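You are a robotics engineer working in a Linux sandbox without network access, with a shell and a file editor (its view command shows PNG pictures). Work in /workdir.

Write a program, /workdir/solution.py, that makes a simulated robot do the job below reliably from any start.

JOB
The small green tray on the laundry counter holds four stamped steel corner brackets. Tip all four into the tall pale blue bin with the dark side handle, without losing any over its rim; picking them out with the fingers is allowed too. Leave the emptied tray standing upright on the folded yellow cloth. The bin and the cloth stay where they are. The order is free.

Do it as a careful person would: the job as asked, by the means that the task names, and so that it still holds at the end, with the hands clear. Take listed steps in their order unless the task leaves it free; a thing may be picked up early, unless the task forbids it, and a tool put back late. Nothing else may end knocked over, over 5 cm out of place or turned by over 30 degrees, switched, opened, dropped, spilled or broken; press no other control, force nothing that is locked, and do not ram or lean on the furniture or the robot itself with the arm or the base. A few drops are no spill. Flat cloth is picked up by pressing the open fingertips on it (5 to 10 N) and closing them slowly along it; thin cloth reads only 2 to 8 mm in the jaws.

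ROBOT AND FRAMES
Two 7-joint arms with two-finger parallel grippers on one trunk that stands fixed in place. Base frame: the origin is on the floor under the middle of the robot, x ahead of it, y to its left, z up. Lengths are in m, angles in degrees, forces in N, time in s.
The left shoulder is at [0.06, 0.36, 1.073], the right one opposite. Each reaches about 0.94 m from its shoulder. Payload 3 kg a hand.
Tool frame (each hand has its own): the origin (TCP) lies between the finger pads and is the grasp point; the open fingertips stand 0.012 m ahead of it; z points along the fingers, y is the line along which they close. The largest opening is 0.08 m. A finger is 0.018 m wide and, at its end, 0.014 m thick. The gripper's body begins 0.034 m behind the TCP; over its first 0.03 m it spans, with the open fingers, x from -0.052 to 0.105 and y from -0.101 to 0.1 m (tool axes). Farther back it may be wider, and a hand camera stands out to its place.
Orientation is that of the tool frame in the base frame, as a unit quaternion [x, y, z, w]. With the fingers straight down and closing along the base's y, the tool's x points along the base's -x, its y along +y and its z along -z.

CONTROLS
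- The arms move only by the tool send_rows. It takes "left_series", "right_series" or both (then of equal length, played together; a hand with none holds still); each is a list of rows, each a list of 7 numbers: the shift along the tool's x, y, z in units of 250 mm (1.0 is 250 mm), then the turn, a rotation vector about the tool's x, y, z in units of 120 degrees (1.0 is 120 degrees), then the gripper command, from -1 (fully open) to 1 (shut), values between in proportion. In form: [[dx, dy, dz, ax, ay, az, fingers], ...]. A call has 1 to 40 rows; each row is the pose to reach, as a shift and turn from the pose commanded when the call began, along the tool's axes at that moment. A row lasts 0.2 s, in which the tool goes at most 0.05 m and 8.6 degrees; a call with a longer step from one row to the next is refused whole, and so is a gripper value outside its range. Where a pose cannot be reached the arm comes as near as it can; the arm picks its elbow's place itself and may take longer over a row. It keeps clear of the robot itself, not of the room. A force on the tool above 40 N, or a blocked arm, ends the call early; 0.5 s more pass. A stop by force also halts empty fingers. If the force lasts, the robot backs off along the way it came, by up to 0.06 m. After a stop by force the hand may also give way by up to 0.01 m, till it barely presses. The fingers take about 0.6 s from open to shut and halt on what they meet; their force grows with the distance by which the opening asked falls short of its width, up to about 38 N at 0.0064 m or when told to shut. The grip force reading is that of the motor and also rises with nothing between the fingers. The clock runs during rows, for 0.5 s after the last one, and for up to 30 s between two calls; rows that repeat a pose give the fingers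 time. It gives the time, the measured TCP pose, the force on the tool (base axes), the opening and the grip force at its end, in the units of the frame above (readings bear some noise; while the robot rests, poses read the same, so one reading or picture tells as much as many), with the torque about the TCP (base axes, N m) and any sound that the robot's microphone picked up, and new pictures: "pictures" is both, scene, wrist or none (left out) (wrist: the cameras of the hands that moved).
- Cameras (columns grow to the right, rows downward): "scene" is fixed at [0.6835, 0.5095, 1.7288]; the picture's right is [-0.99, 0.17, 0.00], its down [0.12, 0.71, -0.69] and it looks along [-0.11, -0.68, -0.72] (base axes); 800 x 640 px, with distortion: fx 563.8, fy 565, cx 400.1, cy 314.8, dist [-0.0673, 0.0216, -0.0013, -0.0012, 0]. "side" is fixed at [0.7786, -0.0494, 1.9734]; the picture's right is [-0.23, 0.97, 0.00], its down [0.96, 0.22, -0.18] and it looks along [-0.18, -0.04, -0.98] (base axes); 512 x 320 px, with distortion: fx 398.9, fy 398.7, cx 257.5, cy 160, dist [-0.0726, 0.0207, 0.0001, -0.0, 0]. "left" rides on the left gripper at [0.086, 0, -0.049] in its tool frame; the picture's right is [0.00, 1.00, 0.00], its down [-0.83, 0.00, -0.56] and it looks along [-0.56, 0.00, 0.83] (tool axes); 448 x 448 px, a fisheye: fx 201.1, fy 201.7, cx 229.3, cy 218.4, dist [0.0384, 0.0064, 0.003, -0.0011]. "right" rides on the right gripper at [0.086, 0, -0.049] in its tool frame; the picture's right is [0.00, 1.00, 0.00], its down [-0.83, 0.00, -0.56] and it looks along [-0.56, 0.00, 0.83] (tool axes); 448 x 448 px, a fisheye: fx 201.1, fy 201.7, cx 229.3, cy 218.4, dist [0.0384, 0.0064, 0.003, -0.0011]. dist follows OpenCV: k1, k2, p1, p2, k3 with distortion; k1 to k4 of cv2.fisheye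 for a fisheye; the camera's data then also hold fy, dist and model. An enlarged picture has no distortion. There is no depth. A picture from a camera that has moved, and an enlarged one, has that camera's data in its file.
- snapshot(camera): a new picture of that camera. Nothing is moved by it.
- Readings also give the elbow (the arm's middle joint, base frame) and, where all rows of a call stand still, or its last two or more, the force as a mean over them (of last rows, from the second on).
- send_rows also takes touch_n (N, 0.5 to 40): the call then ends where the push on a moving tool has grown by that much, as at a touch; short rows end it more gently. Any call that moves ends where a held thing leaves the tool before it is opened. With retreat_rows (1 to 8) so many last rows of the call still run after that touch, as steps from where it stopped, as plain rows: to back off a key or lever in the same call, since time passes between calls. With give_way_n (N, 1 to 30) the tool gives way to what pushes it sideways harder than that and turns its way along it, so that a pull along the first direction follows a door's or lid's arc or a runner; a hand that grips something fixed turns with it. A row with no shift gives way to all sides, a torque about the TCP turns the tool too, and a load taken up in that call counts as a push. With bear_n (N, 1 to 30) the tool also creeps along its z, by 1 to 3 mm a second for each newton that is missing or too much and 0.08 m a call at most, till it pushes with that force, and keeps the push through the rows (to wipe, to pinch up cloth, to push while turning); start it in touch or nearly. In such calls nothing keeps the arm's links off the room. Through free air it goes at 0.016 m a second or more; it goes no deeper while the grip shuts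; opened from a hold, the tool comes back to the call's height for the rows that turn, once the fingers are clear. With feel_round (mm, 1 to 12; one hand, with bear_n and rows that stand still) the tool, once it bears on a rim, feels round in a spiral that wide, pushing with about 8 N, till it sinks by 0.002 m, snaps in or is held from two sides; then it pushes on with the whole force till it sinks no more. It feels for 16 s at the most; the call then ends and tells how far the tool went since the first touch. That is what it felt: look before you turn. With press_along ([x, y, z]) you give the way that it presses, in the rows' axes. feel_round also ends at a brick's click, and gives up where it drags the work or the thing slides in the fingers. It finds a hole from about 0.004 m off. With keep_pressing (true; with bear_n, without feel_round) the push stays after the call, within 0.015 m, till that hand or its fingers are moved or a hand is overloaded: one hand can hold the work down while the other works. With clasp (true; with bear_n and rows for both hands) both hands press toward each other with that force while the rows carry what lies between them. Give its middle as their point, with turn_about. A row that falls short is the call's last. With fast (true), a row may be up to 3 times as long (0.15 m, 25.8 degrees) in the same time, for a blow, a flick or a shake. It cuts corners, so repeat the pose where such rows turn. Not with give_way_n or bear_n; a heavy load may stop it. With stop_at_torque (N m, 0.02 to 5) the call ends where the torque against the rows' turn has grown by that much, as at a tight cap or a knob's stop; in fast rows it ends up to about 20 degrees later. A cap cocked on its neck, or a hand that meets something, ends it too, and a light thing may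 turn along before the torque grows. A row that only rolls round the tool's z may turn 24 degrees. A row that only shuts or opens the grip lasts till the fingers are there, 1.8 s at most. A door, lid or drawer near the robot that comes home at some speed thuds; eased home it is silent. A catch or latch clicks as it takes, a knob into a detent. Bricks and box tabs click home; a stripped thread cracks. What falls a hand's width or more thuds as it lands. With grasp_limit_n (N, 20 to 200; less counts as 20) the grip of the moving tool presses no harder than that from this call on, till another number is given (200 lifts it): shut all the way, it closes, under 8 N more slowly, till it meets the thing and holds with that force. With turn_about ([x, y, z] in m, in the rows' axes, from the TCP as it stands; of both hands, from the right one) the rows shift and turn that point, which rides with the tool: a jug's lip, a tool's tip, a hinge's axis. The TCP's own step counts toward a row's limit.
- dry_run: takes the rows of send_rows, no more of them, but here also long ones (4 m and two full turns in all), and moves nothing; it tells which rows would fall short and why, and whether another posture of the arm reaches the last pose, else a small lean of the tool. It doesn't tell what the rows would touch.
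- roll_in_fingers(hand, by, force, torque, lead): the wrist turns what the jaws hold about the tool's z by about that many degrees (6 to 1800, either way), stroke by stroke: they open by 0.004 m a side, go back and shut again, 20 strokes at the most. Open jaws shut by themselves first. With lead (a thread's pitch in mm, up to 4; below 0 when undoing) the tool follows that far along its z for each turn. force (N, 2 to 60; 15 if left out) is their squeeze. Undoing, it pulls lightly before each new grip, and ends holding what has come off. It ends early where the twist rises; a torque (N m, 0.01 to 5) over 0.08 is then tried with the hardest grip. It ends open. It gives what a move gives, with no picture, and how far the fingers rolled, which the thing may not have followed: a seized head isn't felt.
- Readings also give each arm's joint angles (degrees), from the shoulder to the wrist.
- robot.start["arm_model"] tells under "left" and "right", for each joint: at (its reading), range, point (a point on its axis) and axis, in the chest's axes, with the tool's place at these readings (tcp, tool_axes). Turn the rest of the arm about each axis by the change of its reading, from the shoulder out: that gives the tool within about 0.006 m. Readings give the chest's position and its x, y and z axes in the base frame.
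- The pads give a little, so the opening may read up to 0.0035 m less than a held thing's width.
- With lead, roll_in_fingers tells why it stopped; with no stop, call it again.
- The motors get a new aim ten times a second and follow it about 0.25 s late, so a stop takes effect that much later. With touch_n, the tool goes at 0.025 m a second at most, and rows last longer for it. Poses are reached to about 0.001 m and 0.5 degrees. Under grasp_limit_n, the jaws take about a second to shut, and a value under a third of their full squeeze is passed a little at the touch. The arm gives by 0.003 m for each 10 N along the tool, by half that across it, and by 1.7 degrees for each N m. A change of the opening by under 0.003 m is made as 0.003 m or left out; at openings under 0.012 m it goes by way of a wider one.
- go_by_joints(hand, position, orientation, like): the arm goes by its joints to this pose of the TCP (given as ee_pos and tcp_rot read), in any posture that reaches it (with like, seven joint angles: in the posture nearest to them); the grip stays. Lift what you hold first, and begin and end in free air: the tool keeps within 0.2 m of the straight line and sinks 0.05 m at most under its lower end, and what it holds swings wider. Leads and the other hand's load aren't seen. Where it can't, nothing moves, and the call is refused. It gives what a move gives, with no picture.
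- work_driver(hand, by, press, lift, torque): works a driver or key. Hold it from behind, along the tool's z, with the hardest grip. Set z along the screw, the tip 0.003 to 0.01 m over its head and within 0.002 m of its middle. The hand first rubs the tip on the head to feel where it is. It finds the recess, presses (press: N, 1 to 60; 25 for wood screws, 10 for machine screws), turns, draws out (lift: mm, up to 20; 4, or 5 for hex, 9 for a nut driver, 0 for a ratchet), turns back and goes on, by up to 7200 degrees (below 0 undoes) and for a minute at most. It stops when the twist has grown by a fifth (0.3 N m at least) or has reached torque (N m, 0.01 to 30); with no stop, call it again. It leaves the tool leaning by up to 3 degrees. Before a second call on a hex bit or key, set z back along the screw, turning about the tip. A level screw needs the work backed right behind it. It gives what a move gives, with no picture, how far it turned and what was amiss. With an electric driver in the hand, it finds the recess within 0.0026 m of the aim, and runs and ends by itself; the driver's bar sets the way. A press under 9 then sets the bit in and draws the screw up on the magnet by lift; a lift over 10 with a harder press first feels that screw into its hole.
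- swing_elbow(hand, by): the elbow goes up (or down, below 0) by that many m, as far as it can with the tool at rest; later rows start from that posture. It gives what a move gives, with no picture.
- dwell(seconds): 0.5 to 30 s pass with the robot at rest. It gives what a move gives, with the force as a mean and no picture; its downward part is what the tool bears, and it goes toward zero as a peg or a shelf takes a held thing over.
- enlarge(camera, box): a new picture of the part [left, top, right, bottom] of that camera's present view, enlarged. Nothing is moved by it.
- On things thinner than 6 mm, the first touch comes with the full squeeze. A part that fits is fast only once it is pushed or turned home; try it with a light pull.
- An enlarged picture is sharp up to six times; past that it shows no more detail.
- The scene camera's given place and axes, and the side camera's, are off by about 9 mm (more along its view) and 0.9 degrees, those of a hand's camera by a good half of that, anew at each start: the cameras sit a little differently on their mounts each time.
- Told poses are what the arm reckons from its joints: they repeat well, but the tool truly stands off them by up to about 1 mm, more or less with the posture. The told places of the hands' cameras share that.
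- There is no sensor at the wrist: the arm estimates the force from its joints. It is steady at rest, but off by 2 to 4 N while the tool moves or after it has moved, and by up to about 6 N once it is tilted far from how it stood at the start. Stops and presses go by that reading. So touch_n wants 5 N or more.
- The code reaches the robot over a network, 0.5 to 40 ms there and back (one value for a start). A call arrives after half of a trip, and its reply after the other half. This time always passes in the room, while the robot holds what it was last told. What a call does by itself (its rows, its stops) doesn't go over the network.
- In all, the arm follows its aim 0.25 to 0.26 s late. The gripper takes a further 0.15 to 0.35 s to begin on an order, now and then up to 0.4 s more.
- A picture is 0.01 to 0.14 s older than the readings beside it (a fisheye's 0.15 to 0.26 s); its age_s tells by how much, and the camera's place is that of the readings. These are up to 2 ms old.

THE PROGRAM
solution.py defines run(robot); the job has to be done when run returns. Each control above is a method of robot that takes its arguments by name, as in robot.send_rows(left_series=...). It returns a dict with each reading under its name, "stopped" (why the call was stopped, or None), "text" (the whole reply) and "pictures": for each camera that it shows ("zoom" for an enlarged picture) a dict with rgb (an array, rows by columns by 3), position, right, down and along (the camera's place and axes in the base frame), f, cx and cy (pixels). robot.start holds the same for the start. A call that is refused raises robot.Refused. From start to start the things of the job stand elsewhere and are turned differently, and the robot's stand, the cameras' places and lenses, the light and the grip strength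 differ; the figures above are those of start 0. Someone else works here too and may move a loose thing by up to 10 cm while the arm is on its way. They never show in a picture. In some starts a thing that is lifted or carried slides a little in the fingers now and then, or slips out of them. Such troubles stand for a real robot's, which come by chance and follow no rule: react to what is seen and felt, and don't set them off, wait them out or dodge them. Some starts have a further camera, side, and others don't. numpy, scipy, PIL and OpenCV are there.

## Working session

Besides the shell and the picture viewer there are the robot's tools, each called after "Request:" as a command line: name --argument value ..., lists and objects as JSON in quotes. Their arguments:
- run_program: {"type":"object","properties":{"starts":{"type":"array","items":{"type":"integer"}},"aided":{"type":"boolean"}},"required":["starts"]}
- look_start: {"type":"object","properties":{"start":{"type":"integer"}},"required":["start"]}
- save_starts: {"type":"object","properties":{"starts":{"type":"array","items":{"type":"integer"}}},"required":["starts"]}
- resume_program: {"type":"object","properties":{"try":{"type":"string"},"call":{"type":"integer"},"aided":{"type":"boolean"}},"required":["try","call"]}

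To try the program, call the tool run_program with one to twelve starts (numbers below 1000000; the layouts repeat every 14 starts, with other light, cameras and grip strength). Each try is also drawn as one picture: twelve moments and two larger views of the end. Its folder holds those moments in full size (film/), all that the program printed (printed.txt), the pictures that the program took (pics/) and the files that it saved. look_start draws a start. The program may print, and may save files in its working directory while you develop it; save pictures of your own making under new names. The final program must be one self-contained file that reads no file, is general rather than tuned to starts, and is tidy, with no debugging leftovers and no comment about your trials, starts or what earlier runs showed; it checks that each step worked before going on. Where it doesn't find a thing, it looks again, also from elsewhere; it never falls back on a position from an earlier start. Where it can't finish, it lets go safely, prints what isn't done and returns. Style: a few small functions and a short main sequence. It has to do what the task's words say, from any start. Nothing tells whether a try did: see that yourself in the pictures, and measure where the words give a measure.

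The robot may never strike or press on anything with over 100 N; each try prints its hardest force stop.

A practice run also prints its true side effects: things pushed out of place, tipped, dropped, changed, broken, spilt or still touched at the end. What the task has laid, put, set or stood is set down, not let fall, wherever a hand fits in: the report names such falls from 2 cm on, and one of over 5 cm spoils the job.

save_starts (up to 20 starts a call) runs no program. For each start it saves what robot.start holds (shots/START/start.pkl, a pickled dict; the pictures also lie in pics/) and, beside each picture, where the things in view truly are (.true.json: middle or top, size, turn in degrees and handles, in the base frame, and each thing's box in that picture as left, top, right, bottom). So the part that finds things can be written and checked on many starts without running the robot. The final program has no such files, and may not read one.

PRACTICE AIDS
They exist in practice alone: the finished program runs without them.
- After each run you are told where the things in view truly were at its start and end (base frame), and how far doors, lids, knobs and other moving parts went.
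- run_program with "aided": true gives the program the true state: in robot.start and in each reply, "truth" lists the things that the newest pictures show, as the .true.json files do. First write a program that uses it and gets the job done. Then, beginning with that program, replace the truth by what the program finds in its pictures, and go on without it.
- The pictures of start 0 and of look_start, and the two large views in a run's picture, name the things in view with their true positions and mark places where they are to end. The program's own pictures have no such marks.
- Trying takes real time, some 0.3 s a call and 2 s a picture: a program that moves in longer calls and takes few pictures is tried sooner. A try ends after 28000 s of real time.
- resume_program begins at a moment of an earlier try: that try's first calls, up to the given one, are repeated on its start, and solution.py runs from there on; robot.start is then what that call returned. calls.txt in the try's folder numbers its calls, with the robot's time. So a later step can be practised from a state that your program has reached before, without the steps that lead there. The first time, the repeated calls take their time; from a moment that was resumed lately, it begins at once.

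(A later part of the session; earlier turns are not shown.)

```bash
cd /workdir; mkdir -p dev; cat > dev/summary.py <<'E'
import pickle,json,sys,glob,os
import numpy as np, cv2
def things(s):
    out={}
    for f in glob.glob(f'shots/{s}/pics/*.true.json'):
        for t in json.load(open(f))['things']:
            k=t['name']+(str(t['centre']) if 'bracket' in t['name'] else '')
            out.setdefault(k,t)
    return out
if __name__=='__main__':
  for s in sys.argv[1:]:
    d=pickle.load(open(f'shots/{s}/start.pkl','rb'))
    print('==',s,list(d['pictures']),d['left_ee_pos'],d['right_ee_pos'],d['chest position'], d['pictures']['scene']['position'])
    for k,t in things(s).items():
        t={a:b for a,b in t.items() if a not in('box','own_corners','handles','moves','axis','shut_open','tilt','lies_open')}
        print('   ',t)
E
python3 dev/summary.py $(seq 0 13)
python3 - <<'E'
import pickle,numpy as np,cv2
for cam,sc in (('scene',0.6),):
  for k in range(2):
    ims=[]
    for s in range(k*7,k*7+7):
        d=pickle.load(open(f'shots/{s}/start.pkl','rb'))
        im=cv2.resize(d['pictures'][cam]['rgb'],None,fx=sc,fy=sc,interpolation=cv2.INTER_AREA)[:,:,::-1].copy()
        cv2.putText(im,str(s),(10,30),0,1,(0,255,255),2); ims.append(im)
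    ims.append(ims[0]*0);ims.append(ims[0]*0)
    cv2.imwrite(f'dev/m_{cam}{k}.png',np.vstack([np.hstack(ims[i*3:i*3+3]) for i in range(3)]))
E
```

```text
== 0 ['scene', 'right', 'left', 'side'] [0.4591, 0.157, 1.3322] [0.4462, -0.1903, 1.3467] [-0.0, 0.0002, 1.073] [0.6835 0.5095 1.7288]
    {'name': 'corner bracket', 'centre': [0.698, -0.005, 0.944], 'size': [0.04, 0.016, 0.04], 'yaw': -145.0, 'foot_top_z': [0.924, 0.964]}
    {'name': 'dehumidifier tank', 'top': [0.79, -0.289, 0.924], 'size': [0.164, 0.144], 'yaw': 165.0}
    {'name': 'corner bracket', 'centre': [0.727, -0.046, 0.944], 'size': [0.04, 0.016, 0.04], 'yaw': -145.0, 'foot_top_z': [0.924, 0.964]}
    {'name': 'corner bracket', 'centre': [0.739, 0.023, 0.944], 'size': [0.04, 0.016, 0.04], 'yaw': -145.0, 'foot_top_z': [0.924, 0.964]}
    {'name': 'corner bracket', 'centre': [0.768, -0.018, 0.944], 'size': [0.04, 0.016, 0.04], 'yaw': -145.0, 'foot_top_z': [0.924, 0.964]}
    {'name': 'ready tray', 'centre': [0.733, -0.011, 0.932], 'size': [0.12, 0.11, 0.025], 'yaw': -55.0, 'foot_top_z': [0.92, 0.945]}
    {'name': 'microfibre cloth', 'centre': [0.692, 0.212, 0.931], 'corners': [[0.606, 0.099, 0.923], [0.8, 0.123, 0.923], [0.776, 0.321, 0.923], [0.579, 0.29, 0.923]], 'top_z': 0.947}
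    {'name': 'first element switch', 'centre': [0.818, -0.425, 1.34], 'pivot': [0.83, -0.425, 1.335], 'now': 50.0}
== 1 ['scene', 'right', 'left', 'side'] [0.4661, 0.1342, 1.2934] [0.5572, -0.3269, 1.3363] [-0.0002, 0.0001, 1.073] [0.7938 0.5284 1.6748]
    {'name': 'corner bracket', 'centre': [0.737, -0.037, 0.944], 'size': [0.04, 0.016, 0.04], 'yaw': 18.0, 'foot_top_z': [0.924, 0.964]}
    {'name': 'dehumidifier tank', 'top': [0.67, -0.28, 0.924], 'size': [0.164, 0.144], 'yaw': -99.0}
    {'name': 'corner bracket', 'centre': [0.722, 0.01, 0.944], 'size': [0.04, 0.016, 0.04], 'yaw': 18.0, 'foot_top_z': [0.924, 0.964]}
    {'name': 'corner bracket', 'centre': [0.69, -0.052, 0.944], 'size': [0.04, 0.016, 0.04], 'yaw': 18.0, 'foot_top_z': [0.924, 0.964]}
    {'name': 'corner bracket', 'centre': [0.675, -0.005, 0.944], 'size': [0.04, 0.016, 0.04], 'yaw': 18.0, 'foot_top_z': [0.924, 0.964]}
    {'name': 'ready tray', 'centre': [0.706, -0.021, 0.932], 'size': [0.12, 0.11, 0.025], 'yaw': 108.0, 'foot_top_z': [0.92, 0.945]}
    {'name': 'microfibre cloth', 'centre': [0.692, 0.212, 0.931], 'corners': [[0.606, 0.099, 0.923], [0.8, 0.124, 0.923], [0.776, 0.321, 0.923], [0.579, 0.29, 0.923]], 'top_z': 0.947}
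    {'name': 'first element switch', 'centre': [0.818, -0.425, 1.34], 'pivot': [0.83, -0.425, 1.335], 'now': 50.0}
    {'name': 'second element switch', 'centre': [0.818, -0.495, 1.34], 'pivot': [0.83, -0.495, 1.335], 'now': 50.0}
    {'name': 'boiler temperature dial', 'centre': [0.815, -0.47, 1.455], 'pivot': [0.83, -0.47, 1.455], 'now': 90.0}
    {'name': 'pump speed dial', 'centre': [0.807, -0.623, 1.3], 'pivot': [0.807, -0.634, 1.3], 'now': 60.0}
    {'name': 'loop shut-off valve', 'centre': [0.698, -0.662, 1.494], 'pivot': [0.698, -0.7, 1.46], 'now': 90.0}
== 2 ['scene', 'right', 'left', 'side'] [0.4969, 0.2824, 1.3129] [0.4355, -0.2139, 1.3908] [0.0, -0.0001, 1.0731] [0.9589 0.5843 1.6225]
    {'name': 'corner bracket', 'centre': [0.674, 0.004, 0.944], 'size': [0.04, 0.016, 0.04], 'yaw': -98.0, 'foot_top_z': [0.924, 0.964]}
    {'name': 'dehumidifier tank', 'top': [0.763, -0.253, 0.924], 'size': [0.164, 0.144], 'yaw': -98.0}
    {'name': 'corner bracket', 'centre': [0.724, -0.002, 0.944], 'size': [0.04, 0.016, 0.04], 'yaw': -98.0, 'foot_top_z': [0.924, 0.964]}
    {'name': 'corner bracket', 'centre': [0.68, 0.054, 0.944], 'size': [0.04, 0.016, 0.04], 'yaw': -98.0, 'foot_top_z': [0.924, 0.964]}
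    {'name': 'corner bracket', 'centre': [0.73, 0.048, 0.944], 'size': [0.04, 0.016, 0.04], 'yaw': -97.0, 'foot_top_z': [0.924, 0.964]}
    {'name': 'ready tray', 'centre': [0.702, 0.026, 0.932], 'size': [0.12, 0.11, 0.025], 'yaw': -8.0, 'foot_top_z': [0.92, 0.945]}
    {'name': 'microfibre cloth', 'centre': [0.692, 0.212, 0.931], 'corners': [[0.606, 0.099, 0.923], [0.8, 0.124, 0.923], [0.776, 0.321, 0.923], [0.579, 0.29, 0.923]], 'top_z': 0.947}
    {'name': 'first element switch', 'centre': [0.818, -0.425, 1.34], 'pivot': [0.83, -0.425, 1.335], 'now': 50.0}
== 3 ['scene', 'right', 'left', 'side'] [0.5327, 0.1613, 1.3382] [0.4774, -0.3076, 1.302] [-0.0002, 0.0001, 1.073] [ 0.6314 -0.7645  2.1192]
    {'name': 'corner bracket', 'centre': [0.583, -0.046, 0.944], 'size': [0.04, 0.016, 0.04], 'yaw': 91.0, 'foot_top_z': [0.924, 0.964]}
    {'name': 'dehumidifier tank', 'top': [0.811, -0.243, 0.924], 'size': [0.164, 0.144], 'yaw': 118.0}
    {'name': 'corner bracket', 'centre': [0.533, -0.047, 0.944], 'size': [0.04, 0.016, 0.04], 'yaw': 91.0, 'foot_top_z': [0.924, 0.964]}
    {'name': 'corner bracket', 'centre': [0.583, -0.096, 0.944], 'size': [0.04, 0.016, 0.04], 'yaw': 91.0, 'foot_top_z': [0.924, 0.964]}
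    {'name': 'corner bracket', 'centre': [0.533, -0.097, 0.944], 'size': [0.04, 0.016, 0.04], 'yaw': 91.0, 'foot_top_z': [0.924, 0.964]}
    {'name': 'ready tray', 'centre': [0.558, -0.071, 0.932], 'size': [0.12, 0.11, 0.025], 'yaw': -179.0, 'foot_top_z': [0.92, 0.945]}
    {'name': 'microfibre cloth', 'centre': [0.692, 0.212, 0.931], 'corners': [[0.606, 0.099, 0.923], [0.8, 0.123, 0.923], [0.776, 0.321, 0.923], [0.579, 0.29, 0.923]], 'top_z': 0.947}
    {'name': 'first element switch', 'centre': [0.818, -0.425, 1.34], 'pivot': [0.83, -0.425, 1.335], 'now': 50.0}
    {'name': 'second element switch', 'centre': [0.818, -0.495, 1.34], 'pivot': [0.83, -0.495, 1.335], 'now': 50.0}
    {'name': 'boiler temperature dial', 'centre': [0.815, -0.47, 1.455], 'pivot': [0.83, -0.47, 1.455], 'now': 90.0}
== 4 ['scene', 'right', 'left', 'side'] [0.4479, 0.1867, 1.3616] [0.5839, -0.3624, 1.3079] [-0.0, -0.0002, 1.0732] [0.7544 0.4797 1.6965]
    {'name': 'corner bracket', 'centre': [0.593, -0.067, 0.944], 'size': [0.04, 0.016, 0.04], 'yaw': -133.0, 'foot_top_z': [0.924, 0.964]}
    {'name': 'dehumidifier tank', 'top': [0.616, -0.322, 0.924], 'size': [0.164, 0.144], 'yaw': 81.0}
    {'name': 'corner bracket', 'centre': [0.629, -0.101, 0.944], 'size': [0.04, 0.016, 0.04], 'yaw': -133.0, 'foot_top_z': [0.924, 0.964]}
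    {'name': 'corner bracket', 'centre': [0.627, -0.03, 0.944], 'size': [0.04, 0.016, 0.04], 'yaw': -133.0, 'foot_top_z': [0.924, 0.964]}
    {'name': 'corner bracket', 'centre': [0.663, -0.064, 0.944], 'size': [0.04, 0.016, 0.04], 'yaw': -133.0, 'foot_top_z': [0.924, 0.964]}
    {'name': 'ready tray', 'centre': [0.628, -0.065, 0.932], 'size': [0.12, 0.11, 0.025], 'yaw': -43.0, 'foot_top_z': [0.92, 0.945]}
    {'name': 'microfibre cloth', 'centre': [0.692, 0.162, 0.931], 'corners': [[0.606, 0.049, 0.923], [0.8, 0.073, 0.923], [0.776, 0.271, 0.923], [0.579, 0.24, 0.923]], 'top_z': 0.947}
    {'name': 'first element switch', 'centre': [0.818, -0.475, 1.34], 'pivot': [0.83, -0.475, 1.335], 'now': 50.0}
    {'name': 'second element switch', 'centre': [0.818, -0.545, 1.34], 'pivot': [0.83, -0.545, 1.335], 'now': 50.0}
    {'name': 'boiler temperature dial', 'centre': [0.815, -0.52, 1.455], 'pivot': [0.83, -0.52, 1.455], 'now': 90.0}
    {'name': 'pump speed dial', 'centre': [0.807, -0.673, 1.3], 'pivot': [0.807, -0.684, 1.3], 'now': 60.0}
== 5 ['scene', 'right', 'left', 'side'] [0.4554, 0.1676, 1.3693] [0.5484, -0.2857, 1.3337] [-0.0, 0.0001, 1.0729] [0.0734 0.811  1.7285]
    {'name': 'corner bracket', 'centre': [0.82, -0.063, 0.944], 'size': [0.04, 0.016, 0.04], 'yaw': 81.0, 'foot_top_z': [0.924, 0.964]}
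    {'name': 'dehumidifier tank', 'top': [0.627, -0.269, 0.924], 'size': [0.164, 0.144], 'yaw': 77.0}
    {'name': 'corner bracket', 'centre': [0.77, -0.055, 0.944], 'size': [0.04, 0.016, 0.04], 'yaw': 81.0, 'foot_top_z': [0.924, 0.964]}
    {'name': 'corner bracket', 'centre': [0.812, -0.112, 0.944], 'size': [0.04, 0.016, 0.04], 'yaw': 81.0, 'foot_top_z': [0.924, 0.964]}
    {'name': 'corner bracket', 'centre': [0.762, -0.104, 0.944], 'size': [0.04, 0.016, 0.04], 'yaw': 81.0, 'foot_top_z': [0.924, 0.964]}
    {'name': 'ready tray', 'centre': [0.791, -0.083, 0.932], 'size': [0.12, 0.11, 0.025], 'yaw': 171.0, 'foot_top_z': [0.92, 0.945]}
    {'name': 'microfibre cloth', 'centre': [0.692, 0.212, 0.931], 'corners': [[0.606, 0.099, 0.923], [0.8, 0.123, 0.923], [0.776, 0.321, 0.923], [0.579, 0.29, 0.923]], 'top_z': 0.947}
    {'name': 'first element switch', 'centre': [0.818, -0.425, 1.34], 'pivot': [0.83, -0.425, 1.335], 'now': 50.0}
    {'name': 'second element switch', 'centre': [0.818, -0.495, 1.34], 'pivot': [0.83, -0.495, 1.335], 'now': 50.0}
    {'name': 'boiler temperature dial', 'centre': [0.815, -0.47, 1.455], 'pivot': [0.83, -0.47, 1.455], 'now': 90.0}
    {'name': 'pump speed dial', 'centre': [0.807, -0.623, 1.3], 'pivot': [0.807, -0.634, 1.3], 'now': 60.0}
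== 6 ['scene', 'right', 'left', 'side'] [0.4821, 0.2214, 1.359] [0.5345, -0.1867, 1.3577] [0.0, 0.0002, 1.073] [ 0.6141 -0.5827  1.8051]
    {'name': 'corner bracket', 'centre': [0.821, 0.001, 0.944], 'size': [0.04, 0.016, 0.04], 'yaw': 12.0, 'foot_top_z': [0.924, 0.964]}
    {'name': 'dehumidifier tank', 'top': [0.667, -0.254, 0.924], 'size': [0.164, 0.144], 'yaw': 141.0}
    {'name': 'corner bracket', 'centre': [0.81, 0.05, 0.944], 'size': [0.04, 0.016, 0.04], 'yaw': 12.0, 'foot_top_z': [0.924, 0.964]}
    {'name': 'corner bracket', 'centre': [0.772, -0.009, 0.944], 'size': [0.04, 0.016, 0.04], 'yaw': 12.0, 'foot_top_z': [0.924, 0.964]}
    {'name': 'corner bracket', 'centre': [0.761, 0.04, 0.944], 'size': [0.04, 0.016, 0.04], 'yaw': 12.0, 'foot_top_z': [0.924, 0.964]}
    {'name': 'ready tray', 'centre': [0.791, 0.021, 0.932], 'size': [0.12, 0.11, 0.025], 'yaw': 102.0, 'foot_top_z': [0.92, 0.945]}
    {'name': 'microfibre cloth', 'centre': [0.692, 0.212, 0.931], 'corners': [[0.606, 0.099, 0.923], [0.8, 0.123, 0.923], [0.776, 0.321, 0.923], [0.579, 0.29, 0.923]], 'top_z': 0.947}
    {'name': 'first element switch', 'centre': [0.818, -0.425, 1.34], 'pivot': [0.83, -0.425, 1.335], 'now': 50.0}
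    {'name': 'boiler temperature dial', 'centre': [0.815, -0.47, 1.455], 'pivot': [0.83, -0.47, 1.455], 'now': 90.0}
    {'name': 'second element switch', 'centre': [0.818, -0.495, 1.34], 'pivot': [0.83, -0.495, 1.335], 'now': 50.0}
== 7 ['scene', 'right', 'left', 'side'] [0.4787, 0.0784, 1.2936] [0.4569, -0.394, 1.383] [-0.0, -0.0001, 1.073] [0.6389 0.4397 1.8313]
    {'name': 'corner bracket', 'centre': [0.58, -0.198, 0.944], 'size': [0.04, 0.016, 0.04], 'yaw': 162.0, 'foot_top_z': [0.924, 0.964]}
    {'name': 'dehumidifier tank', 'top': [0.79, -0.268, 0.924], 'size': [0.164, 0.144], 'yaw': -172.0}
    {'name': 'corner bracket', 'centre': [0.565, -0.246, 0.944], 'size': [0.04, 0.016, 0.04], 'yaw': 162.0, 'foot_top_z': [0.924, 0.964]}
    {'name': 'corner bracket', 'centre': [0.628, -0.214, 0.944], 'size': [0.04, 0.016, 0.04], 'yaw': 162.0, 'foot_top_z': [0.924, 0.964]}
    {'name': 'corner bracket', 'centre': [0.612, -0.262, 0.944], 'size': [0.04, 0.016, 0.04], 'yaw': 162.0, 'foot_top_z': [0.924, 0.964]}
    {'name': 'ready tray', 'centre': [0.596, -0.23, 0.932], 'size': [0.12, 0.11, 0.025], 'yaw': -108.0, 'foot_top_z': [0.92, 0.945]}
    {'name': 'microfibre cloth', 'centre': [0.692, 0.162, 0.931], 'corners': [[0.606, 0.049, 0.923], [0.8, 0.074, 0.923], [0.776, 0.271, 0.923], [0.579, 0.24, 0.923]], 'top_z': 0.947}
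    {'name': 'first element switch', 'centre': [0.818, -0.475, 1.34], 'pivot': [0.83, -0.475, 1.335], 'now': 50.0}
    {'name': 'boiler temperature dial', 'centre': [0.815, -0.52, 1.455], 'pivot': [0.83, -0.52, 1.455], 'now': 90.0}
    {'name': 'second element switch', 'centre': [0.818, -0.545, 1.34], 'pivot': [0.83, -0.545, 1.335], 'now': 50.0}
== 8 ['scene', 'right', 'left', 'side'] [0.5793, 0.2714, 1.3098] [0.431, -0.222, 1.3882] [-0.0002, -0.0, 1.0729] [ 0.3865 -0.5778  1.7159]
    {'name': 'corner bracket', 'centre': [0.576, 0.0, 0.944], 'size': [0.04, 0.016, 0.04], 'yaw': -121.0, 'foot_top_z': [0.924, 0.964]}
    {'name': 'dehumidifier tank', 'top': [0.689, -0.218, 0.924], 'size': [0.164, 0.144], 'yaw': 0.0}
    {'name': 'corner bracket', 'centre': [0.619, -0.025, 0.944], 'size': [0.04, 0.016, 0.04], 'yaw': -121.0, 'foot_top_z': [0.924, 0.964]}
    {'name': 'corner bracket', 'centre': [0.601, 0.043, 0.944], 'size': [0.04, 0.016, 0.04], 'yaw': -121.0, 'foot_top_z': [0.924, 0.964]}
    {'name': 'corner bracket', 'centre': [0.644, 0.018, 0.944], 'size': [0.04, 0.016, 0.04], 'yaw': -121.0, 'foot_top_z': [0.924, 0.964]}
    {'name': 'ready tray', 'centre': [0.61, 0.009, 0.932], 'size': [0.12, 0.11, 0.025], 'yaw': -31.0, 'foot_top_z': [0.92, 0.945]}
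    {'name': 'microfibre cloth', 'centre': [0.692, 0.212, 0.931], 'corners': [[0.606, 0.099, 0.923], [0.8, 0.123, 0.923], [0.776, 0.321, 0.923], [0.579, 0.29, 0.923]], 'top_z': 0.947}
    {'name': 'first element switch', 'centre': [0.818, -0.425, 1.34], 'pivot': [0.83, -0.425, 1.335], 'now': 50.0}
== 9 ['scene', 'right', 'left', 'side'] [0.4762, 0.0944, 1.3052] [0.5335, -0.3612, 1.3512] [-0.0002, 0.0, 1.0728] [ 0.5802 -0.7777  2.0931]
    {'name': 'corner bracket', 'centre': [0.795, -0.071, 0.944], 'size': [0.04, 0.016, 0.04], 'yaw': 81.0, 'foot_top_z': [0.924, 0.964]}
    {'name': 'dehumidifier tank', 'top': [0.582, -0.278, 0.924], 'size': [0.164, 0.144], 'yaw': -175.0}
    {'name': 'corner bracket', 'centre': [0.745, -0.063, 0.944], 'size': [0.04, 0.016, 0.04], 'yaw': 81.0, 'foot_top_z': [0.924, 0.964]}
    {'name': 'corner bracket', 'centre': [0.787, -0.12, 0.944], 'size': [0.04, 0.016, 0.04], 'yaw': 81.0, 'foot_top_z': [0.924, 0.964]}
    {'name': 'corner bracket', 'centre': [0.737, -0.112, 0.944], 'size': [0.04, 0.016, 0.04], 'yaw': 81.0, 'foot_top_z': [0.924, 0.964]}
    {'name': 'ready tray', 'centre': [0.766, -0.091, 0.932], 'size': [0.12, 0.11, 0.025], 'yaw': 171.0, 'foot_top_z': [0.92, 0.945]}
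    {'name': 'microfibre cloth', 'centre': [0.692, 0.162, 0.931], 'corners': [[0.606, 0.049, 0.923], [0.8, 0.073, 0.923], [0.776, 0.271, 0.923], [0.579, 0.24, 0.923]], 'top_z': 0.947}
    {'name': 'first element switch', 'centre': [0.818, -0.475, 1.34], 'pivot': [0.83, -0.475, 1.335], 'now': 50.0}
    {'name': 'second element switch', 'centre': [0.818, -0.545, 1.34], 'pivot': [0.83, -0.545, 1.335], 'now': 50.0}
    {'name': 'boiler temperature dial', 'centre': [0.815, -0.52, 1.455], 'pivot': [0.83, -0.52, 1.455], 'now': 90.0}
    {'name': 'pump speed dial', 'centre': [0.807, -0.673, 1.3], 'pivot': [0.807, -0.684, 1.3], 'now': 60.0}
== 10 ['scene', 'right', 'left', 'side'] [0.4498, 0.1819, 1.3392] [0.5143, -0.2824, 1.3069] [0.0, -0.0001, 1.0731] [0.7793 0.8955 1.719 ]
    {'name': 'corner bracket', 'centre': [0.72, -0.046, 0.944], 'size': [0.04, 0.016, 0.04], 'yaw': 78.0, 'foot_top_z': [0.924, 0.964]}
    {'name': 'dehumidifier tank', 'top': [0.587, -0.304, 0.924], 'size': [0.164, 0.144], 'yaw': -159.0}
    {'name': 'corner bracket', 'centre': [0.671, -0.035, 0.944], 'size': [0.04, 0.016, 0.04], 'yaw': 78.0, 'foot_top_z': [0.924, 0.964]}
    {'name': 'corner bracket', 'centre': [0.709, -0.095, 0.944], 'size': [0.04, 0.016, 0.04], 'yaw': 78.0, 'foot_top_z': [0.924, 0.964]}
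    {'name': 'corner bracket', 'centre': [0.66, -0.084, 0.944], 'size': [0.04, 0.016, 0.04], 'yaw': 78.0, 'foot_top_z': [0.924, 0.964]}
    {'name': 'ready tray', 'centre': [0.69, -0.065, 0.932], 'size': [0.12, 0.11, 0.025], 'yaw': 168.0, 'foot_top_z': [0.92, 0.945]}
    {'name': 'microfibre cloth', 'centre': [0.692, 0.162, 0.931], 'corners': [[0.606, 0.049, 0.923], [0.8, 0.074, 0.923], [0.776, 0.271, 0.923], [0.579, 0.24, 0.923]], 'top_z': 0.947}
    {'name': 'first element switch', 'centre': [0.818, -0.475, 1.34], 'pivot': [0.83, -0.475, 1.335], 'now': 50.0}
    {'name': 'second element switch', 'centre': [0.818, -0.545, 1.34], 'pivot': [0.83, -0.545, 1.335], 'now': 50.0}
    {'name': 'boiler temperature dial', 'centre': [0.815, -0.52, 1.455], 'pivot': [0.83, -0.52, 1.455], 'now': 90.0}
== 11 ['scene', 'right', 'left', 'side'] [0.4596, 0.1554, 1.3177] [0.5192, -0.2397, 1.2856] [-0.0, 0.0001, 1.073] [0.8812 0.6094 1.586 ]
    {'name': 'corner bracket', 'centre': [0.628, -0.037, 0.944], 'size': [0.04, 0.016, 0.04], 'yaw': 22.0, 'foot_top_z': [0.924, 0.964]}
    {'name': 'dehumidifier tank', 'top': [0.797, -0.217, 0.924], 'size': [0.164, 0.144], 'yaw': -176.0}
    {'name': 'corner bracket', 'centre': [0.609, 0.01, 0.944], 'size': [0.04, 0.016, 0.04], 'yaw': 22.0, 'foot_top_z': [0.924, 0.964]}
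    {'name': 'corner bracket', 'centre': [0.581, -0.056, 0.944], 'size': [0.04, 0.016, 0.04], 'yaw': 22.0, 'foot_top_z': [0.924, 0.964]}
    {'name': 'corner bracket', 'centre': [0.562, -0.009, 0.944], 'size': [0.04, 0.016, 0.04], 'yaw': 22.0, 'foot_top_z': [0.924, 0.964]}
    {'name': 'ready tray', 'centre': [0.595, -0.023, 0.932], 'size': [0.12, 0.11, 0.025], 'yaw': 112.0, 'foot_top_z': [0.92, 0.945]}
    {'name': 'microfibre cloth', 'centre': [0.692, 0.212, 0.931], 'corners': [[0.606, 0.099, 0.923], [0.8, 0.124, 0.923], [0.776, 0.321, 0.923], [0.579, 0.29, 0.923]], 'top_z': 0.947}
    {'name': 'first element switch', 'centre': [0.818, -0.425, 1.34], 'pivot': [0.83, -0.425, 1.335], 'now': 50.0}
    {'name': 'second element switch', 'centre': [0.818, -0.495, 1.34], 'pivot': [0.83, -0.495, 1.335], 'now': 50.0}
== 12 ['scene', 'right', 'left', 'side'] [0.4491, 0.1839, 1.3755] [0.4571, -0.1626, 1.3708] [-0.0001, -0.0001, 1.073] [ 0.5638 -0.607   1.8097]
    {'name': 'corner bracket', 'centre': [0.565, 0.021, 0.944], 'size': [0.04, 0.016, 0.04], 'yaw': -146.0, 'foot_top_z': [0.924, 0.964]}
    {'name': 'dehumidifier tank', 'top': [0.688, -0.284, 0.924], 'size': [0.164, 0.144], 'yaw': -89.0}
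    {'name': 'corner bracket', 'centre': [0.593, -0.021, 0.944], 'size': [0.04, 0.016, 0.04], 'yaw': -146.0, 'foot_top_z': [0.924, 0.964]}
    {'name': 'corner bracket', 'centre': [0.607, 0.049, 0.944], 'size': [0.04, 0.016, 0.04], 'yaw': -146.0, 'foot_top_z': [0.924, 0.964]}
    {'name': 'corner bracket', 'centre': [0.635, 0.007, 0.944], 'size': [0.04, 0.016, 0.04], 'yaw': -146.0, 'foot_top_z': [0.924, 0.964]}
    {'name': 'ready tray', 'centre': [0.6, 0.014, 0.932], 'size': [0.12, 0.11, 0.025], 'yaw': -56.0, 'foot_top_z': [0.92, 0.945]}
    {'name': 'microfibre cloth', 'centre': [0.692, 0.212, 0.931], 'corners': [[0.606, 0.099, 0.923], [0.8, 0.124, 0.923], [0.776, 0.321, 0.923], [0.579, 0.29, 0.923]], 'top_z': 0.947}
    {'name': 'first element switch', 'centre': [0.818, -0.425, 1.34], 'pivot': [0.83, -0.425, 1.335], 'now': 50.0}
== 13 ['scene', 'right', 'left', 'side'] [0.4635, 0.1429, 1.309] [0.4827, -0.2747, 1.3649] [0.0001, 0.0001, 1.0729] [0.8608 0.5893 1.6124]
    {'name': 'corner bracket', 'centre': [0.625, -0.036, 0.944], 'size': [0.04, 0.016, 0.04], 'yaw': 12.0, 'foot_top_z': [0.924, 0.964]}
    {'name': 'dehumidifier tank', 'top': [0.804, -0.217, 0.924], 'size': [0.164, 0.144], 'yaw': -50.0}
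    {'name': 'corner bracket', 'centre': [0.616, 0.013, 0.944], 'size': [0.04, 0.016, 0.04], 'yaw': 12.0, 'foot_top_z': [0.924, 0.964]}
    {'name': 'corner bracket', 'centre': [0.576, -0.045, 0.944], 'size': [0.04, 0.016, 0.04], 'yaw': 12.0, 'foot_top_z': [0.924, 0.964]}
    {'name': 'corner bracket', 'centre': [0.567, 0.004, 0.944], 'size': [0.04, 0.016, 0.04], 'yaw': 12.0, 'foot_top_z': [0.924, 0.964]}
    {'name': 'ready tray', 'centre': [0.596, -0.016, 0.932], 'size': [0.12, 0.11, 0.025], 'yaw': 102.0, 'foot_top_z': [0.92, 0.945]}
    {'name': 'microfibre cloth', 'centre': [0.692, 0.212, 0.931], 'corners': [[0.606, 0.099, 0.923], [0.8, 0.124, 0.923], [0.776, 0.321, 0.923], [0.579, 0.29, 0.923]], 'top_z': 0.947}
    {'name': 'first element switch', 'centre': [0.818, -0.425, 1.34], 'pivot': [0.83, -0.425, 1.335], 'now': 50.0}
    {'name': 'boiler temperature dial', 'centre': [0.815, -0.47, 1.455], 'pivot': [0.83, -0.47, 1.455], 'now': 90.0}
```

View /workdir/dev/m_scene0.png

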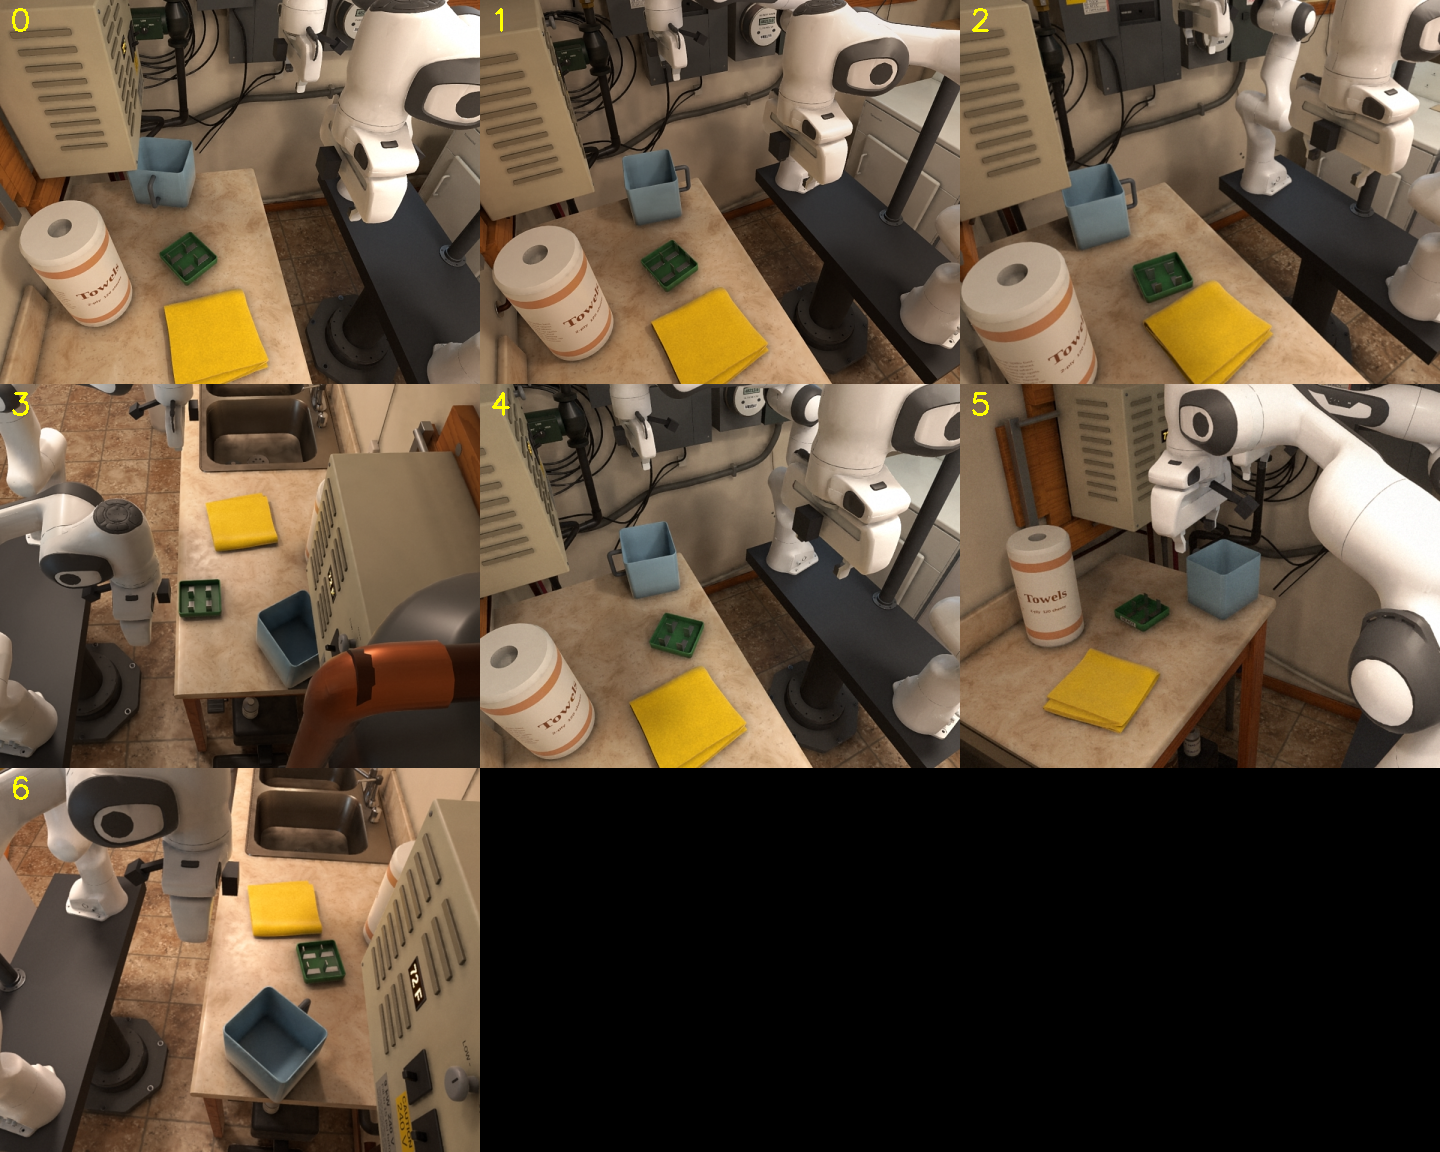

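View /workdir/dev/m_scene1.png

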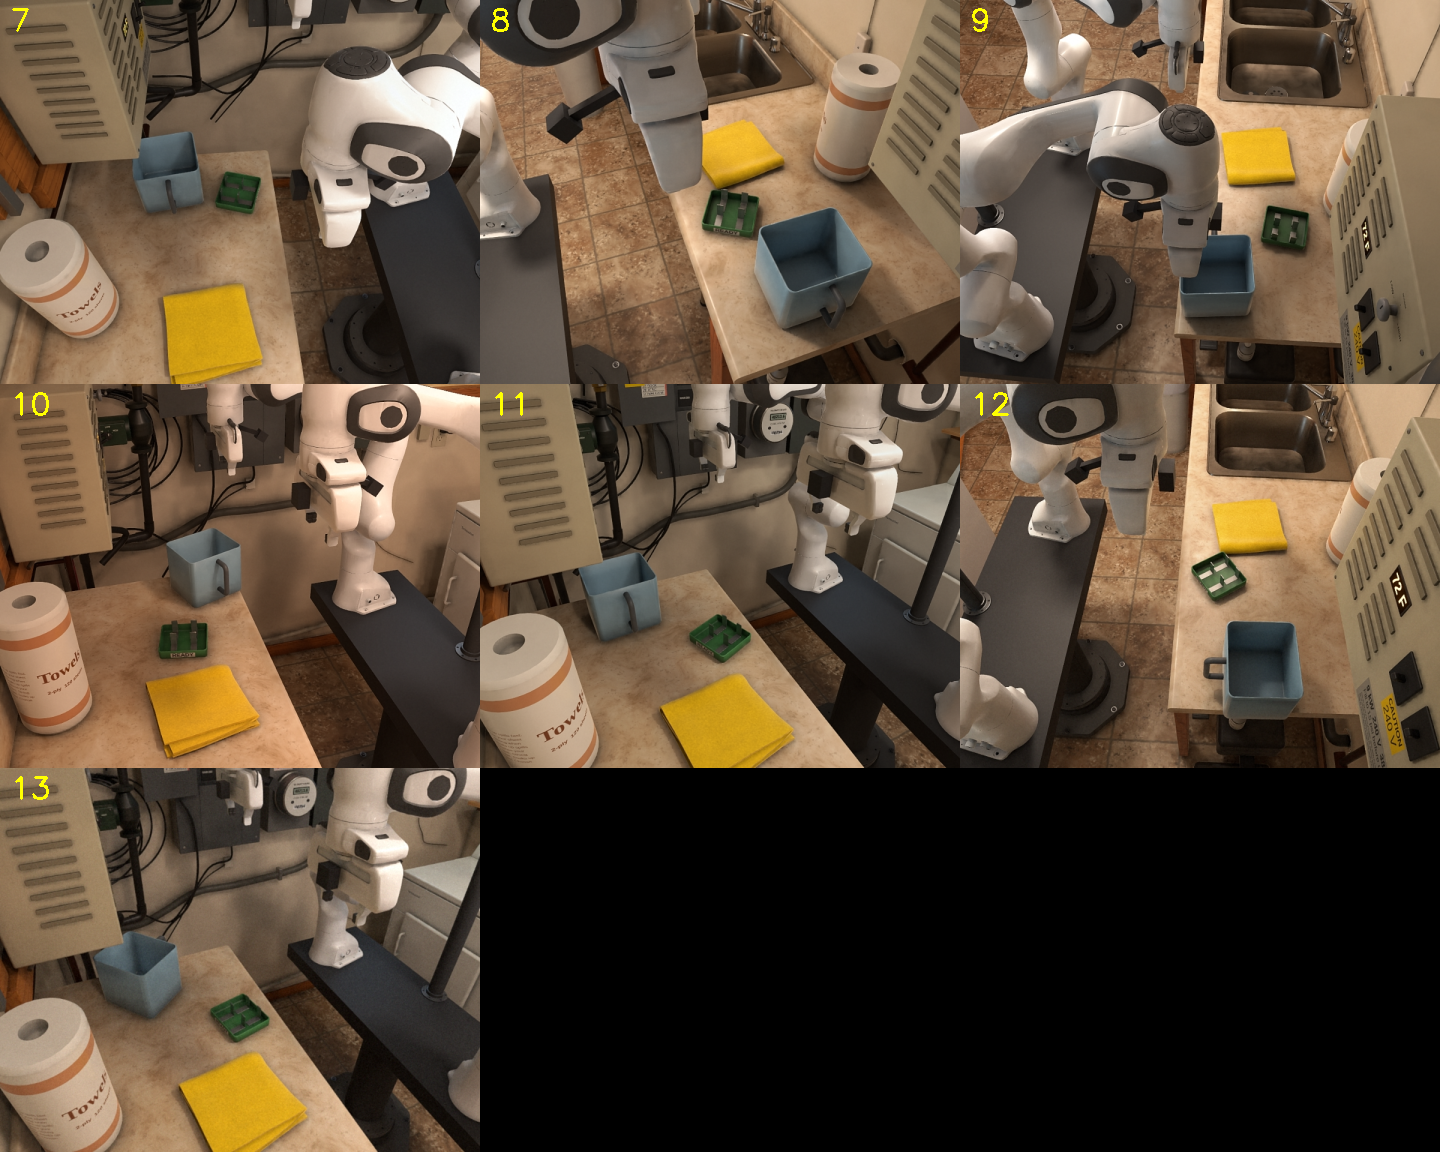

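```bash
cd /workdir; cat > solution.py <<'E'
import numpy as np, os, time
from scipy.spatial.transform import Rotation as Rot

def run(robot):
    print(os.getcwd(), [a for a in dir(robot) if not a.startswith('_')])
    s = robot.start
    for t in s.get('truth', []): print(t)
    r = robot.enlarge(camera='scene', box=[500, 330, 620, 430] if False else [470, 270, 610, 382])
    print(r['text']); print({k: v for k, v in r['pictures']['zoom'].items() if k != 'rgb'}, r['pictures']['zoom']['rgb'].shape)
    p0 = np.array(s['right_ee_pos']); R0 = Rot.from_quat(s['right_tcp_rot'])
    p1 = np.array([0.74, -0.02, 1.08])
    pm = np.array([0.74, -0.02, 1.3])
    rows = []
    for a, b in ((p0, pm), (pm, p1)):
        for k in range(1, 9):
            p = a + (b - a) * k / 8
            rows.append(list(R0.inv().apply(p - p0) / 0.25) + [0, 0, 0, -1])
    print(robot.dry_run(right_series=rows))
    l0 = np.array(s['left_ee_pos']); L0 = Rot.from_quat(s['left_tcp_rot'])
    lrows = [list(L0.inv().apply((np.array([0.45, 0.42, 1.35]) - l0) * k / 8) / 0.25) + [0, 0, 0, -1] for k in range(1, 9)]
    r = robot.send_rows(left_series=lrows)
    r = robot.send_rows(right_series=rows, pictures='both')
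    print(r['text'], r.keys())
    r = robot.enlarge(camera='right', box=[130, 130, 330, 330])
    print(r['text']); print({k: v for k, v in r['pictures']['zoom'].items() if k != 'rgb'}, r['pictures']['zoom']['rgb'].shape)
    r = robot.enlarge(camera='right', box=[0, 0, 448, 448])
    print(r['text']); print({k: v for k, v in r['pictures']['zoom'].items() if k != 'rgb'}, r['pictures']['zoom']['rgb'].shape)
    r = robot.enlarge(camera='scene', box=[330, 330, 590, 570])
E
```

```text
(no output)
```

Request:
run_program --starts '[6]' --aided true

```text
start 6: the program ran to its end; ended at 4 s after 7 calls; force stops 0; side effects: none; picture: runs/002_start6/film.png
truly, at the start (base frame, m): corner bracket middle [0.821, 0.001, 0.944], turned 12.0 degrees; dehumidifier tank top [0.667, -0.254, 0.924], turned 141.0 degrees; corner bracket middle [0.81, 0.05, 0.944], turned 12.0 degrees; corner bracket middle [0.772, -0.009, 0.944], turned 12.0 degrees; corner bracket middle [0.761, 0.04, 0.944], turned 12.0 degrees; ready tray middle [0.791, 0.021, 0.932], turned 102.0 degrees; microfibre cloth middle [0.692, 0.212, 0.931], its own corners [[0.776, 0.321, 0.923], [0.766, 0.325, 0.928], [0.764, 0.324, 0.934], [0.778, 0.302, 0.941]], 28% lying open; first element switch middle [0.818, -0.425, 1.34], turned to 50.0 degrees (shut 0.0, open 50.0); dehumidifier tank middle [0.682, -0.235, 0.995], turned 141.0 degrees; boiler temperature dial middle [0.815, -0.47, 1.455], turned to 90.0 degrees (shut 0.0, open 180.0); second element switch middle [0.818, -0.495, 1.34], turned to 50.0 degrees (shut 0.0, open 50.0)
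truly, at the end (base frame, m): corner bracket middle [0.821, 0.001, 0.944], turned 12.0 degrees; dehumidifier tank top [0.667, -0.254, 0.924], turned 141.0 degrees; corner bracket middle [0.81, 0.05, 0.944], turned 12.0 degrees; corner bracket middle [0.772, -0.009, 0.944], turned 12.0 degrees; corner bracket middle [0.761, 0.04, 0.944], turned 12.0 degrees; ready tray middle [0.791, 0.021, 0.932], turned 102.0 degrees; microfibre cloth middle [0.692, 0.212, 0.931], its own corners [[0.776, 0.321, 0.923], [0.766, 0.325, 0.928], [0.764, 0.324, 0.934], [0.778, 0.302, 0.941]], 28% lying open; first element switch middle [0.818, -0.425, 1.34], turned to 50.0 degrees (shut 0.0, open 50.0); dehumidifier tank middle [0.682, -0.235, 0.995], turned 141.0 degrees; boiler temperature dial middle [0.815, -0.47, 1.455], turned to 90.0 degrees (shut 0.0, open 180.0); second element switch middle [0.818, -0.495, 1.34], turned to 50.0 degrees (shut 0.0, open 50.0)
truly, parts that move: first element switch turns from 0 (shut) to 50 (open) degrees: 50 at the start, 50 to 50 on the way, 50 at the end; boiler temperature dial turns from 0 (shut) to 180 (open) degrees: 90 at the start, 90 to 90 on the way, 90 at the end; second element switch turns from 0 (shut) to 50 (open) degrees: 50 at the start, 50 to 50 on the way, 50 at the end
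}, {'name': 'boiler temperature dial', 'centre': [0.815, -0.47, 1.455], 'handles': [[0.811, -0.47, 1.455]], 'moves': 'turns', 'axis': [1.0, 0.0, 0.0], 'pivot': [0.83, -0.47, 1.455], 'now': 90.0, 'shut_open': [0.0, 180.0]}, {'name': 'second element switch', 'centre': [0.818, -0.495, 1.34], 'handles': [[0.812, -0.495, 1.343]], 'moves': 'turns', 'axis': [0.0, 1.0, 0.0], 'pivot': [0.83, -0.495, 1.335], 'now': 50.0, 'shut_open': [0.0, 50.0]}], 'pictures': {}}
time_s: 4.0
left_ee_pos: [0.4495, 0.4207, 1.3499]
left_tcp_rot: [0.001, 1.0, -0.001, -0.001]
left_force: [1.0, 0.4, 0.6]
left_ft_torque: [0.0, 0.22, -0.02]
left_gripper_width: 0.0801
left_finger_force: 0.0
left_joint angles: [0.5, -23.9, -6.6, 101.5, -2.7, 102.3, -6.1]
left_elbow: [0.007, 0.3701, 1.395]
right_ee_pos: [0.645, -0.0962, 1.3253]
right_tcp_rot: [0.001, 1.0, 0.0, 0.001]
right_force: [2.3, 2.8, -1.7]
right_ft_torque: [-0.16, 0.11, -0.11]
right_gripper_width: 0.0801
right_finger_force: 0.0
right_joint angles: [23.0, 34.1, 3.3, 29.7, -2.1, 116.1, 24.9]
right_elbow: [0.2841, -0.2601, 1.2891]
right hand out of reach, approached as far as the arm can: row 5 (row 5: the arm is stretched; short by 0.023 m and 0.0 degrees)
right joints allow a turn about the tool's z of: [90.0, -240.0]
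chest position: [-0.0001, 0.0002, 1.073]
chest axes: [[1.0, 0.0001, 0.0001], [-0.0001, 1.0, 0.0], [-0.0001, 0.0, 1.0]] dict_keys(['stopped', 'text', 'time_s', 'left_ee_pos', 'left_tcp_rot', 'left_force', 'left_ft_torque', 'left_gripper_width', 'left_finger_force', 'left_joint angles', 'left_elbow', 'right_ee_pos', 'right_tcp_rot', 'right_force', 'right_ft_torque', 'right_gripper_width', 'right_finger_force', 'right_joint angles', 'right_elbow', 'right hand out of reach, approached as far as the arm can', "right joints allow a turn about the tool's z of", 'chest position', 'chest axes', 'truth', 'pictures'])
1.87 times; it has an f, cx and cy of its own
{'position': array([ 0.5582, -0.0972,  1.3742]), 'right': array([-0.   ,  1.   ,  0.001]), 'down': array([ 8.261e-01, -5.000e-04,  5.634e-01]), 'along': array([ 5.634e-01,  8.000e-04, -8.261e-01]), 'f': 376.3, 'cx': 222.0, 'cy': 194.0, 'age_s': 0.192} (448, 448, 3)
0.52 times; it has an f, cx and cy of its own
{'position': array([ 0.5582, -0.0972,  1.3742]), 'right': array([-1.e-04,  1.e+00,  1.e-03]), 'down': array([ 8.262e-01, -5.000e-04,  5.634e-01]), 'along': array([ 5.633e-01,  8.000e-04, -8.262e-01]), 'f': 104.5, 'cx': 223.8, 'cy': 223.8, 'age_s': 0.202} (448, 448, 3)
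```

```bash
cd /workdir; ls runs/002_start6 runs/002_start6/pics runs/002_start6/film; cat runs/002_start6/calls.txt | cut -c1-200; cut -c1-420 runs/002_start6/printed.txt | head -20
```

```text
runs/002_start6:
calls.txt
film
film.png
pics
printed.txt
solution.py

runs/002_start6/film:
00_0s.png
01_0s.png
02_0s.png
03_4s.png
04_4s.png
05_4s.png
06_4s.png
07_4s.png
08_4s.png
09_4s.png
10_4s.png
11_4s.png

runs/002_start6/pics:
000_left.json
000_left.png
000_right.json
000_right.png
000_scene.json
000_scene.png
000_side.json
000_side.png
001_zoom.json
001_zoom.png
004_right.json
004_right.png
004_scene.json
004_scene.png
005_zoom.json
005_zoom.png
006_zoom.json
006_zoom.png
007_zoom.json
007_zoom.png
1 0.1 s enlarge
2 0.1 s dry_run
3 2.2 s send_rows
4 4.0 s send_rows
5 4.1 s enlarge
6 4.1 s enlarge
7 4.1 s enlarge
/workdir/runs/002_start6 ['Refused', 'start']
{'name': 'corner bracket', 'centre': [0.821, 0.001, 0.944], 'size': [0.04, 0.016, 0.04], 'yaw': 12.0, 'tilt': 0, 'foot_top_z': [0.924, 0.964]}
{'name': 'dehumidifier tank', 'top': [0.667, -0.254, 0.924], 'size': [0.164, 0.144], 'yaw': 141.0}
{'name': 'corner bracket', 'centre': [0.81, 0.05, 0.944], 'size': [0.04, 0.016, 0.04], 'yaw': 12.0, 'tilt': 0, 'foot_top_z': [0.924, 0.964]}
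{'name': 'corner bracket', 'centre': [0.772, -0.009, 0.944], 'size': [0.04, 0.016, 0.04], 'yaw': 12.0, 'tilt': 0, 'foot_top_z': [0.924, 0.964]}
{'name': 'corner bracket', 'centre': [0.761, 0.04, 0.944], 'size': [0.04, 0.016, 0.04], 'yaw': 12.0, 'tilt': 0, 'foot_top_z': [0.924, 0.964]}
{'name': 'ready tray', 'centre': [0.791, 0.021, 0.932], 'size': [0.12, 0.11, 0.025], 'yaw': 102.0, 'tilt': 0, 'foot_top_z': [0.92, 0.945]}
{'name': 'microfibre cloth', 'centre': [0.692, 0.212, 0.931], 'corners': [[0.606, 0.099, 0.923], [0.8, 0.123, 0.923], [0.776, 0.321, 0.923], [0.579, 0.29, 0.923]], 'top_z': 0.947, 'own_corners': [[0.776, 0.321, 0.923], [0.766, 0.325, 0.928], [0.764, 0.324, 0.934], [0.778, 0.302, 0.941]], 'lies_open': 0.28}
{'name': 'first element switch', 'centre': [0.818, -0.425, 1.34], 'handles': [[0.812, -0.425, 1.343]], 'moves': 'turns', 'axis': [0.0, 1.0, 0.0], 'pivot': [0.83, -0.425, 1.335], 'now': 50.0, 'shut_open': [0.0, 50.0]}
{'name': 'dehumidifier tank', 'centre': [0.682, -0.235, 0.995], 'size': [0.17, 0.199, 0.15], 'yaw': 141.0, 'tilt': 0, 'foot_top_z': [0.92, 1.07], 'handles': [[0.739, -0.165, 1.005]]}
{'name': 'boiler temperature dial', 'centre': [0.815, -0.47, 1.455], 'handles': [[0.811, -0.47, 1.455]], 'moves': 'turns', 'axis': [1.0, 0.0, 0.0], 'pivot': [0.83, -0.47, 1.455], 'now': 90.0, 'shut_open': [0.0, 180.0]}
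{'name': 'second element switch', 'centre': [0.818, -0.495, 1.34], 'handles': [[0.812, -0.495, 1.343]], 'moves': 'turns', 'axis': [0.0, 1.0, 0.0], 'pivot': [0.83, -0.495, 1.335], 'now': 50.0, 'shut_open': [0.0, 50.0]}
5.64 times; it has an f, cx and cy of its own
{'position': array([ 0.6141, -0.5827,  1.8051]), 'right': array([0.9976, 0.0698, 0.    ]), 'down': array([ 0.0576, -0.8233, -0.5647]), 'along': array([-0.0394,  0.5633, -0.8253]), 'f': 3704.1, 'cx': -395.1, 'cy': 255.8, 'age_s': 0.101} (640, 800, 3)
{'stopped': None, 'text': 'right hand would fall short: row 5, 6, 7, 8, 9, 10, 11, 12, 13, 14 (row 5: the arm is stretched; short by 0.023 m and 0.0 degrees; another posture of the arm reaches the last pose)', 'right hand would fall short': 'row 5, 6, 7, 8, 9, 10, 11, 12, 13, 14 (row 5: the arm is stretched; short by 0.023 m and 0.0 degrees; another posture of the arm reaches the last pose)', 'truth': [{'name': 'corn
time_s: 4.0
left_ee_pos: [0.4495, 0.4207, 1.3499]
left_tcp_rot: [0.001, 1.0, -0.001, -0.001]
left_force: [1.0, 0.4, 0.6]
left_ft_torque: [0.0, 0.22, -0.02]
```

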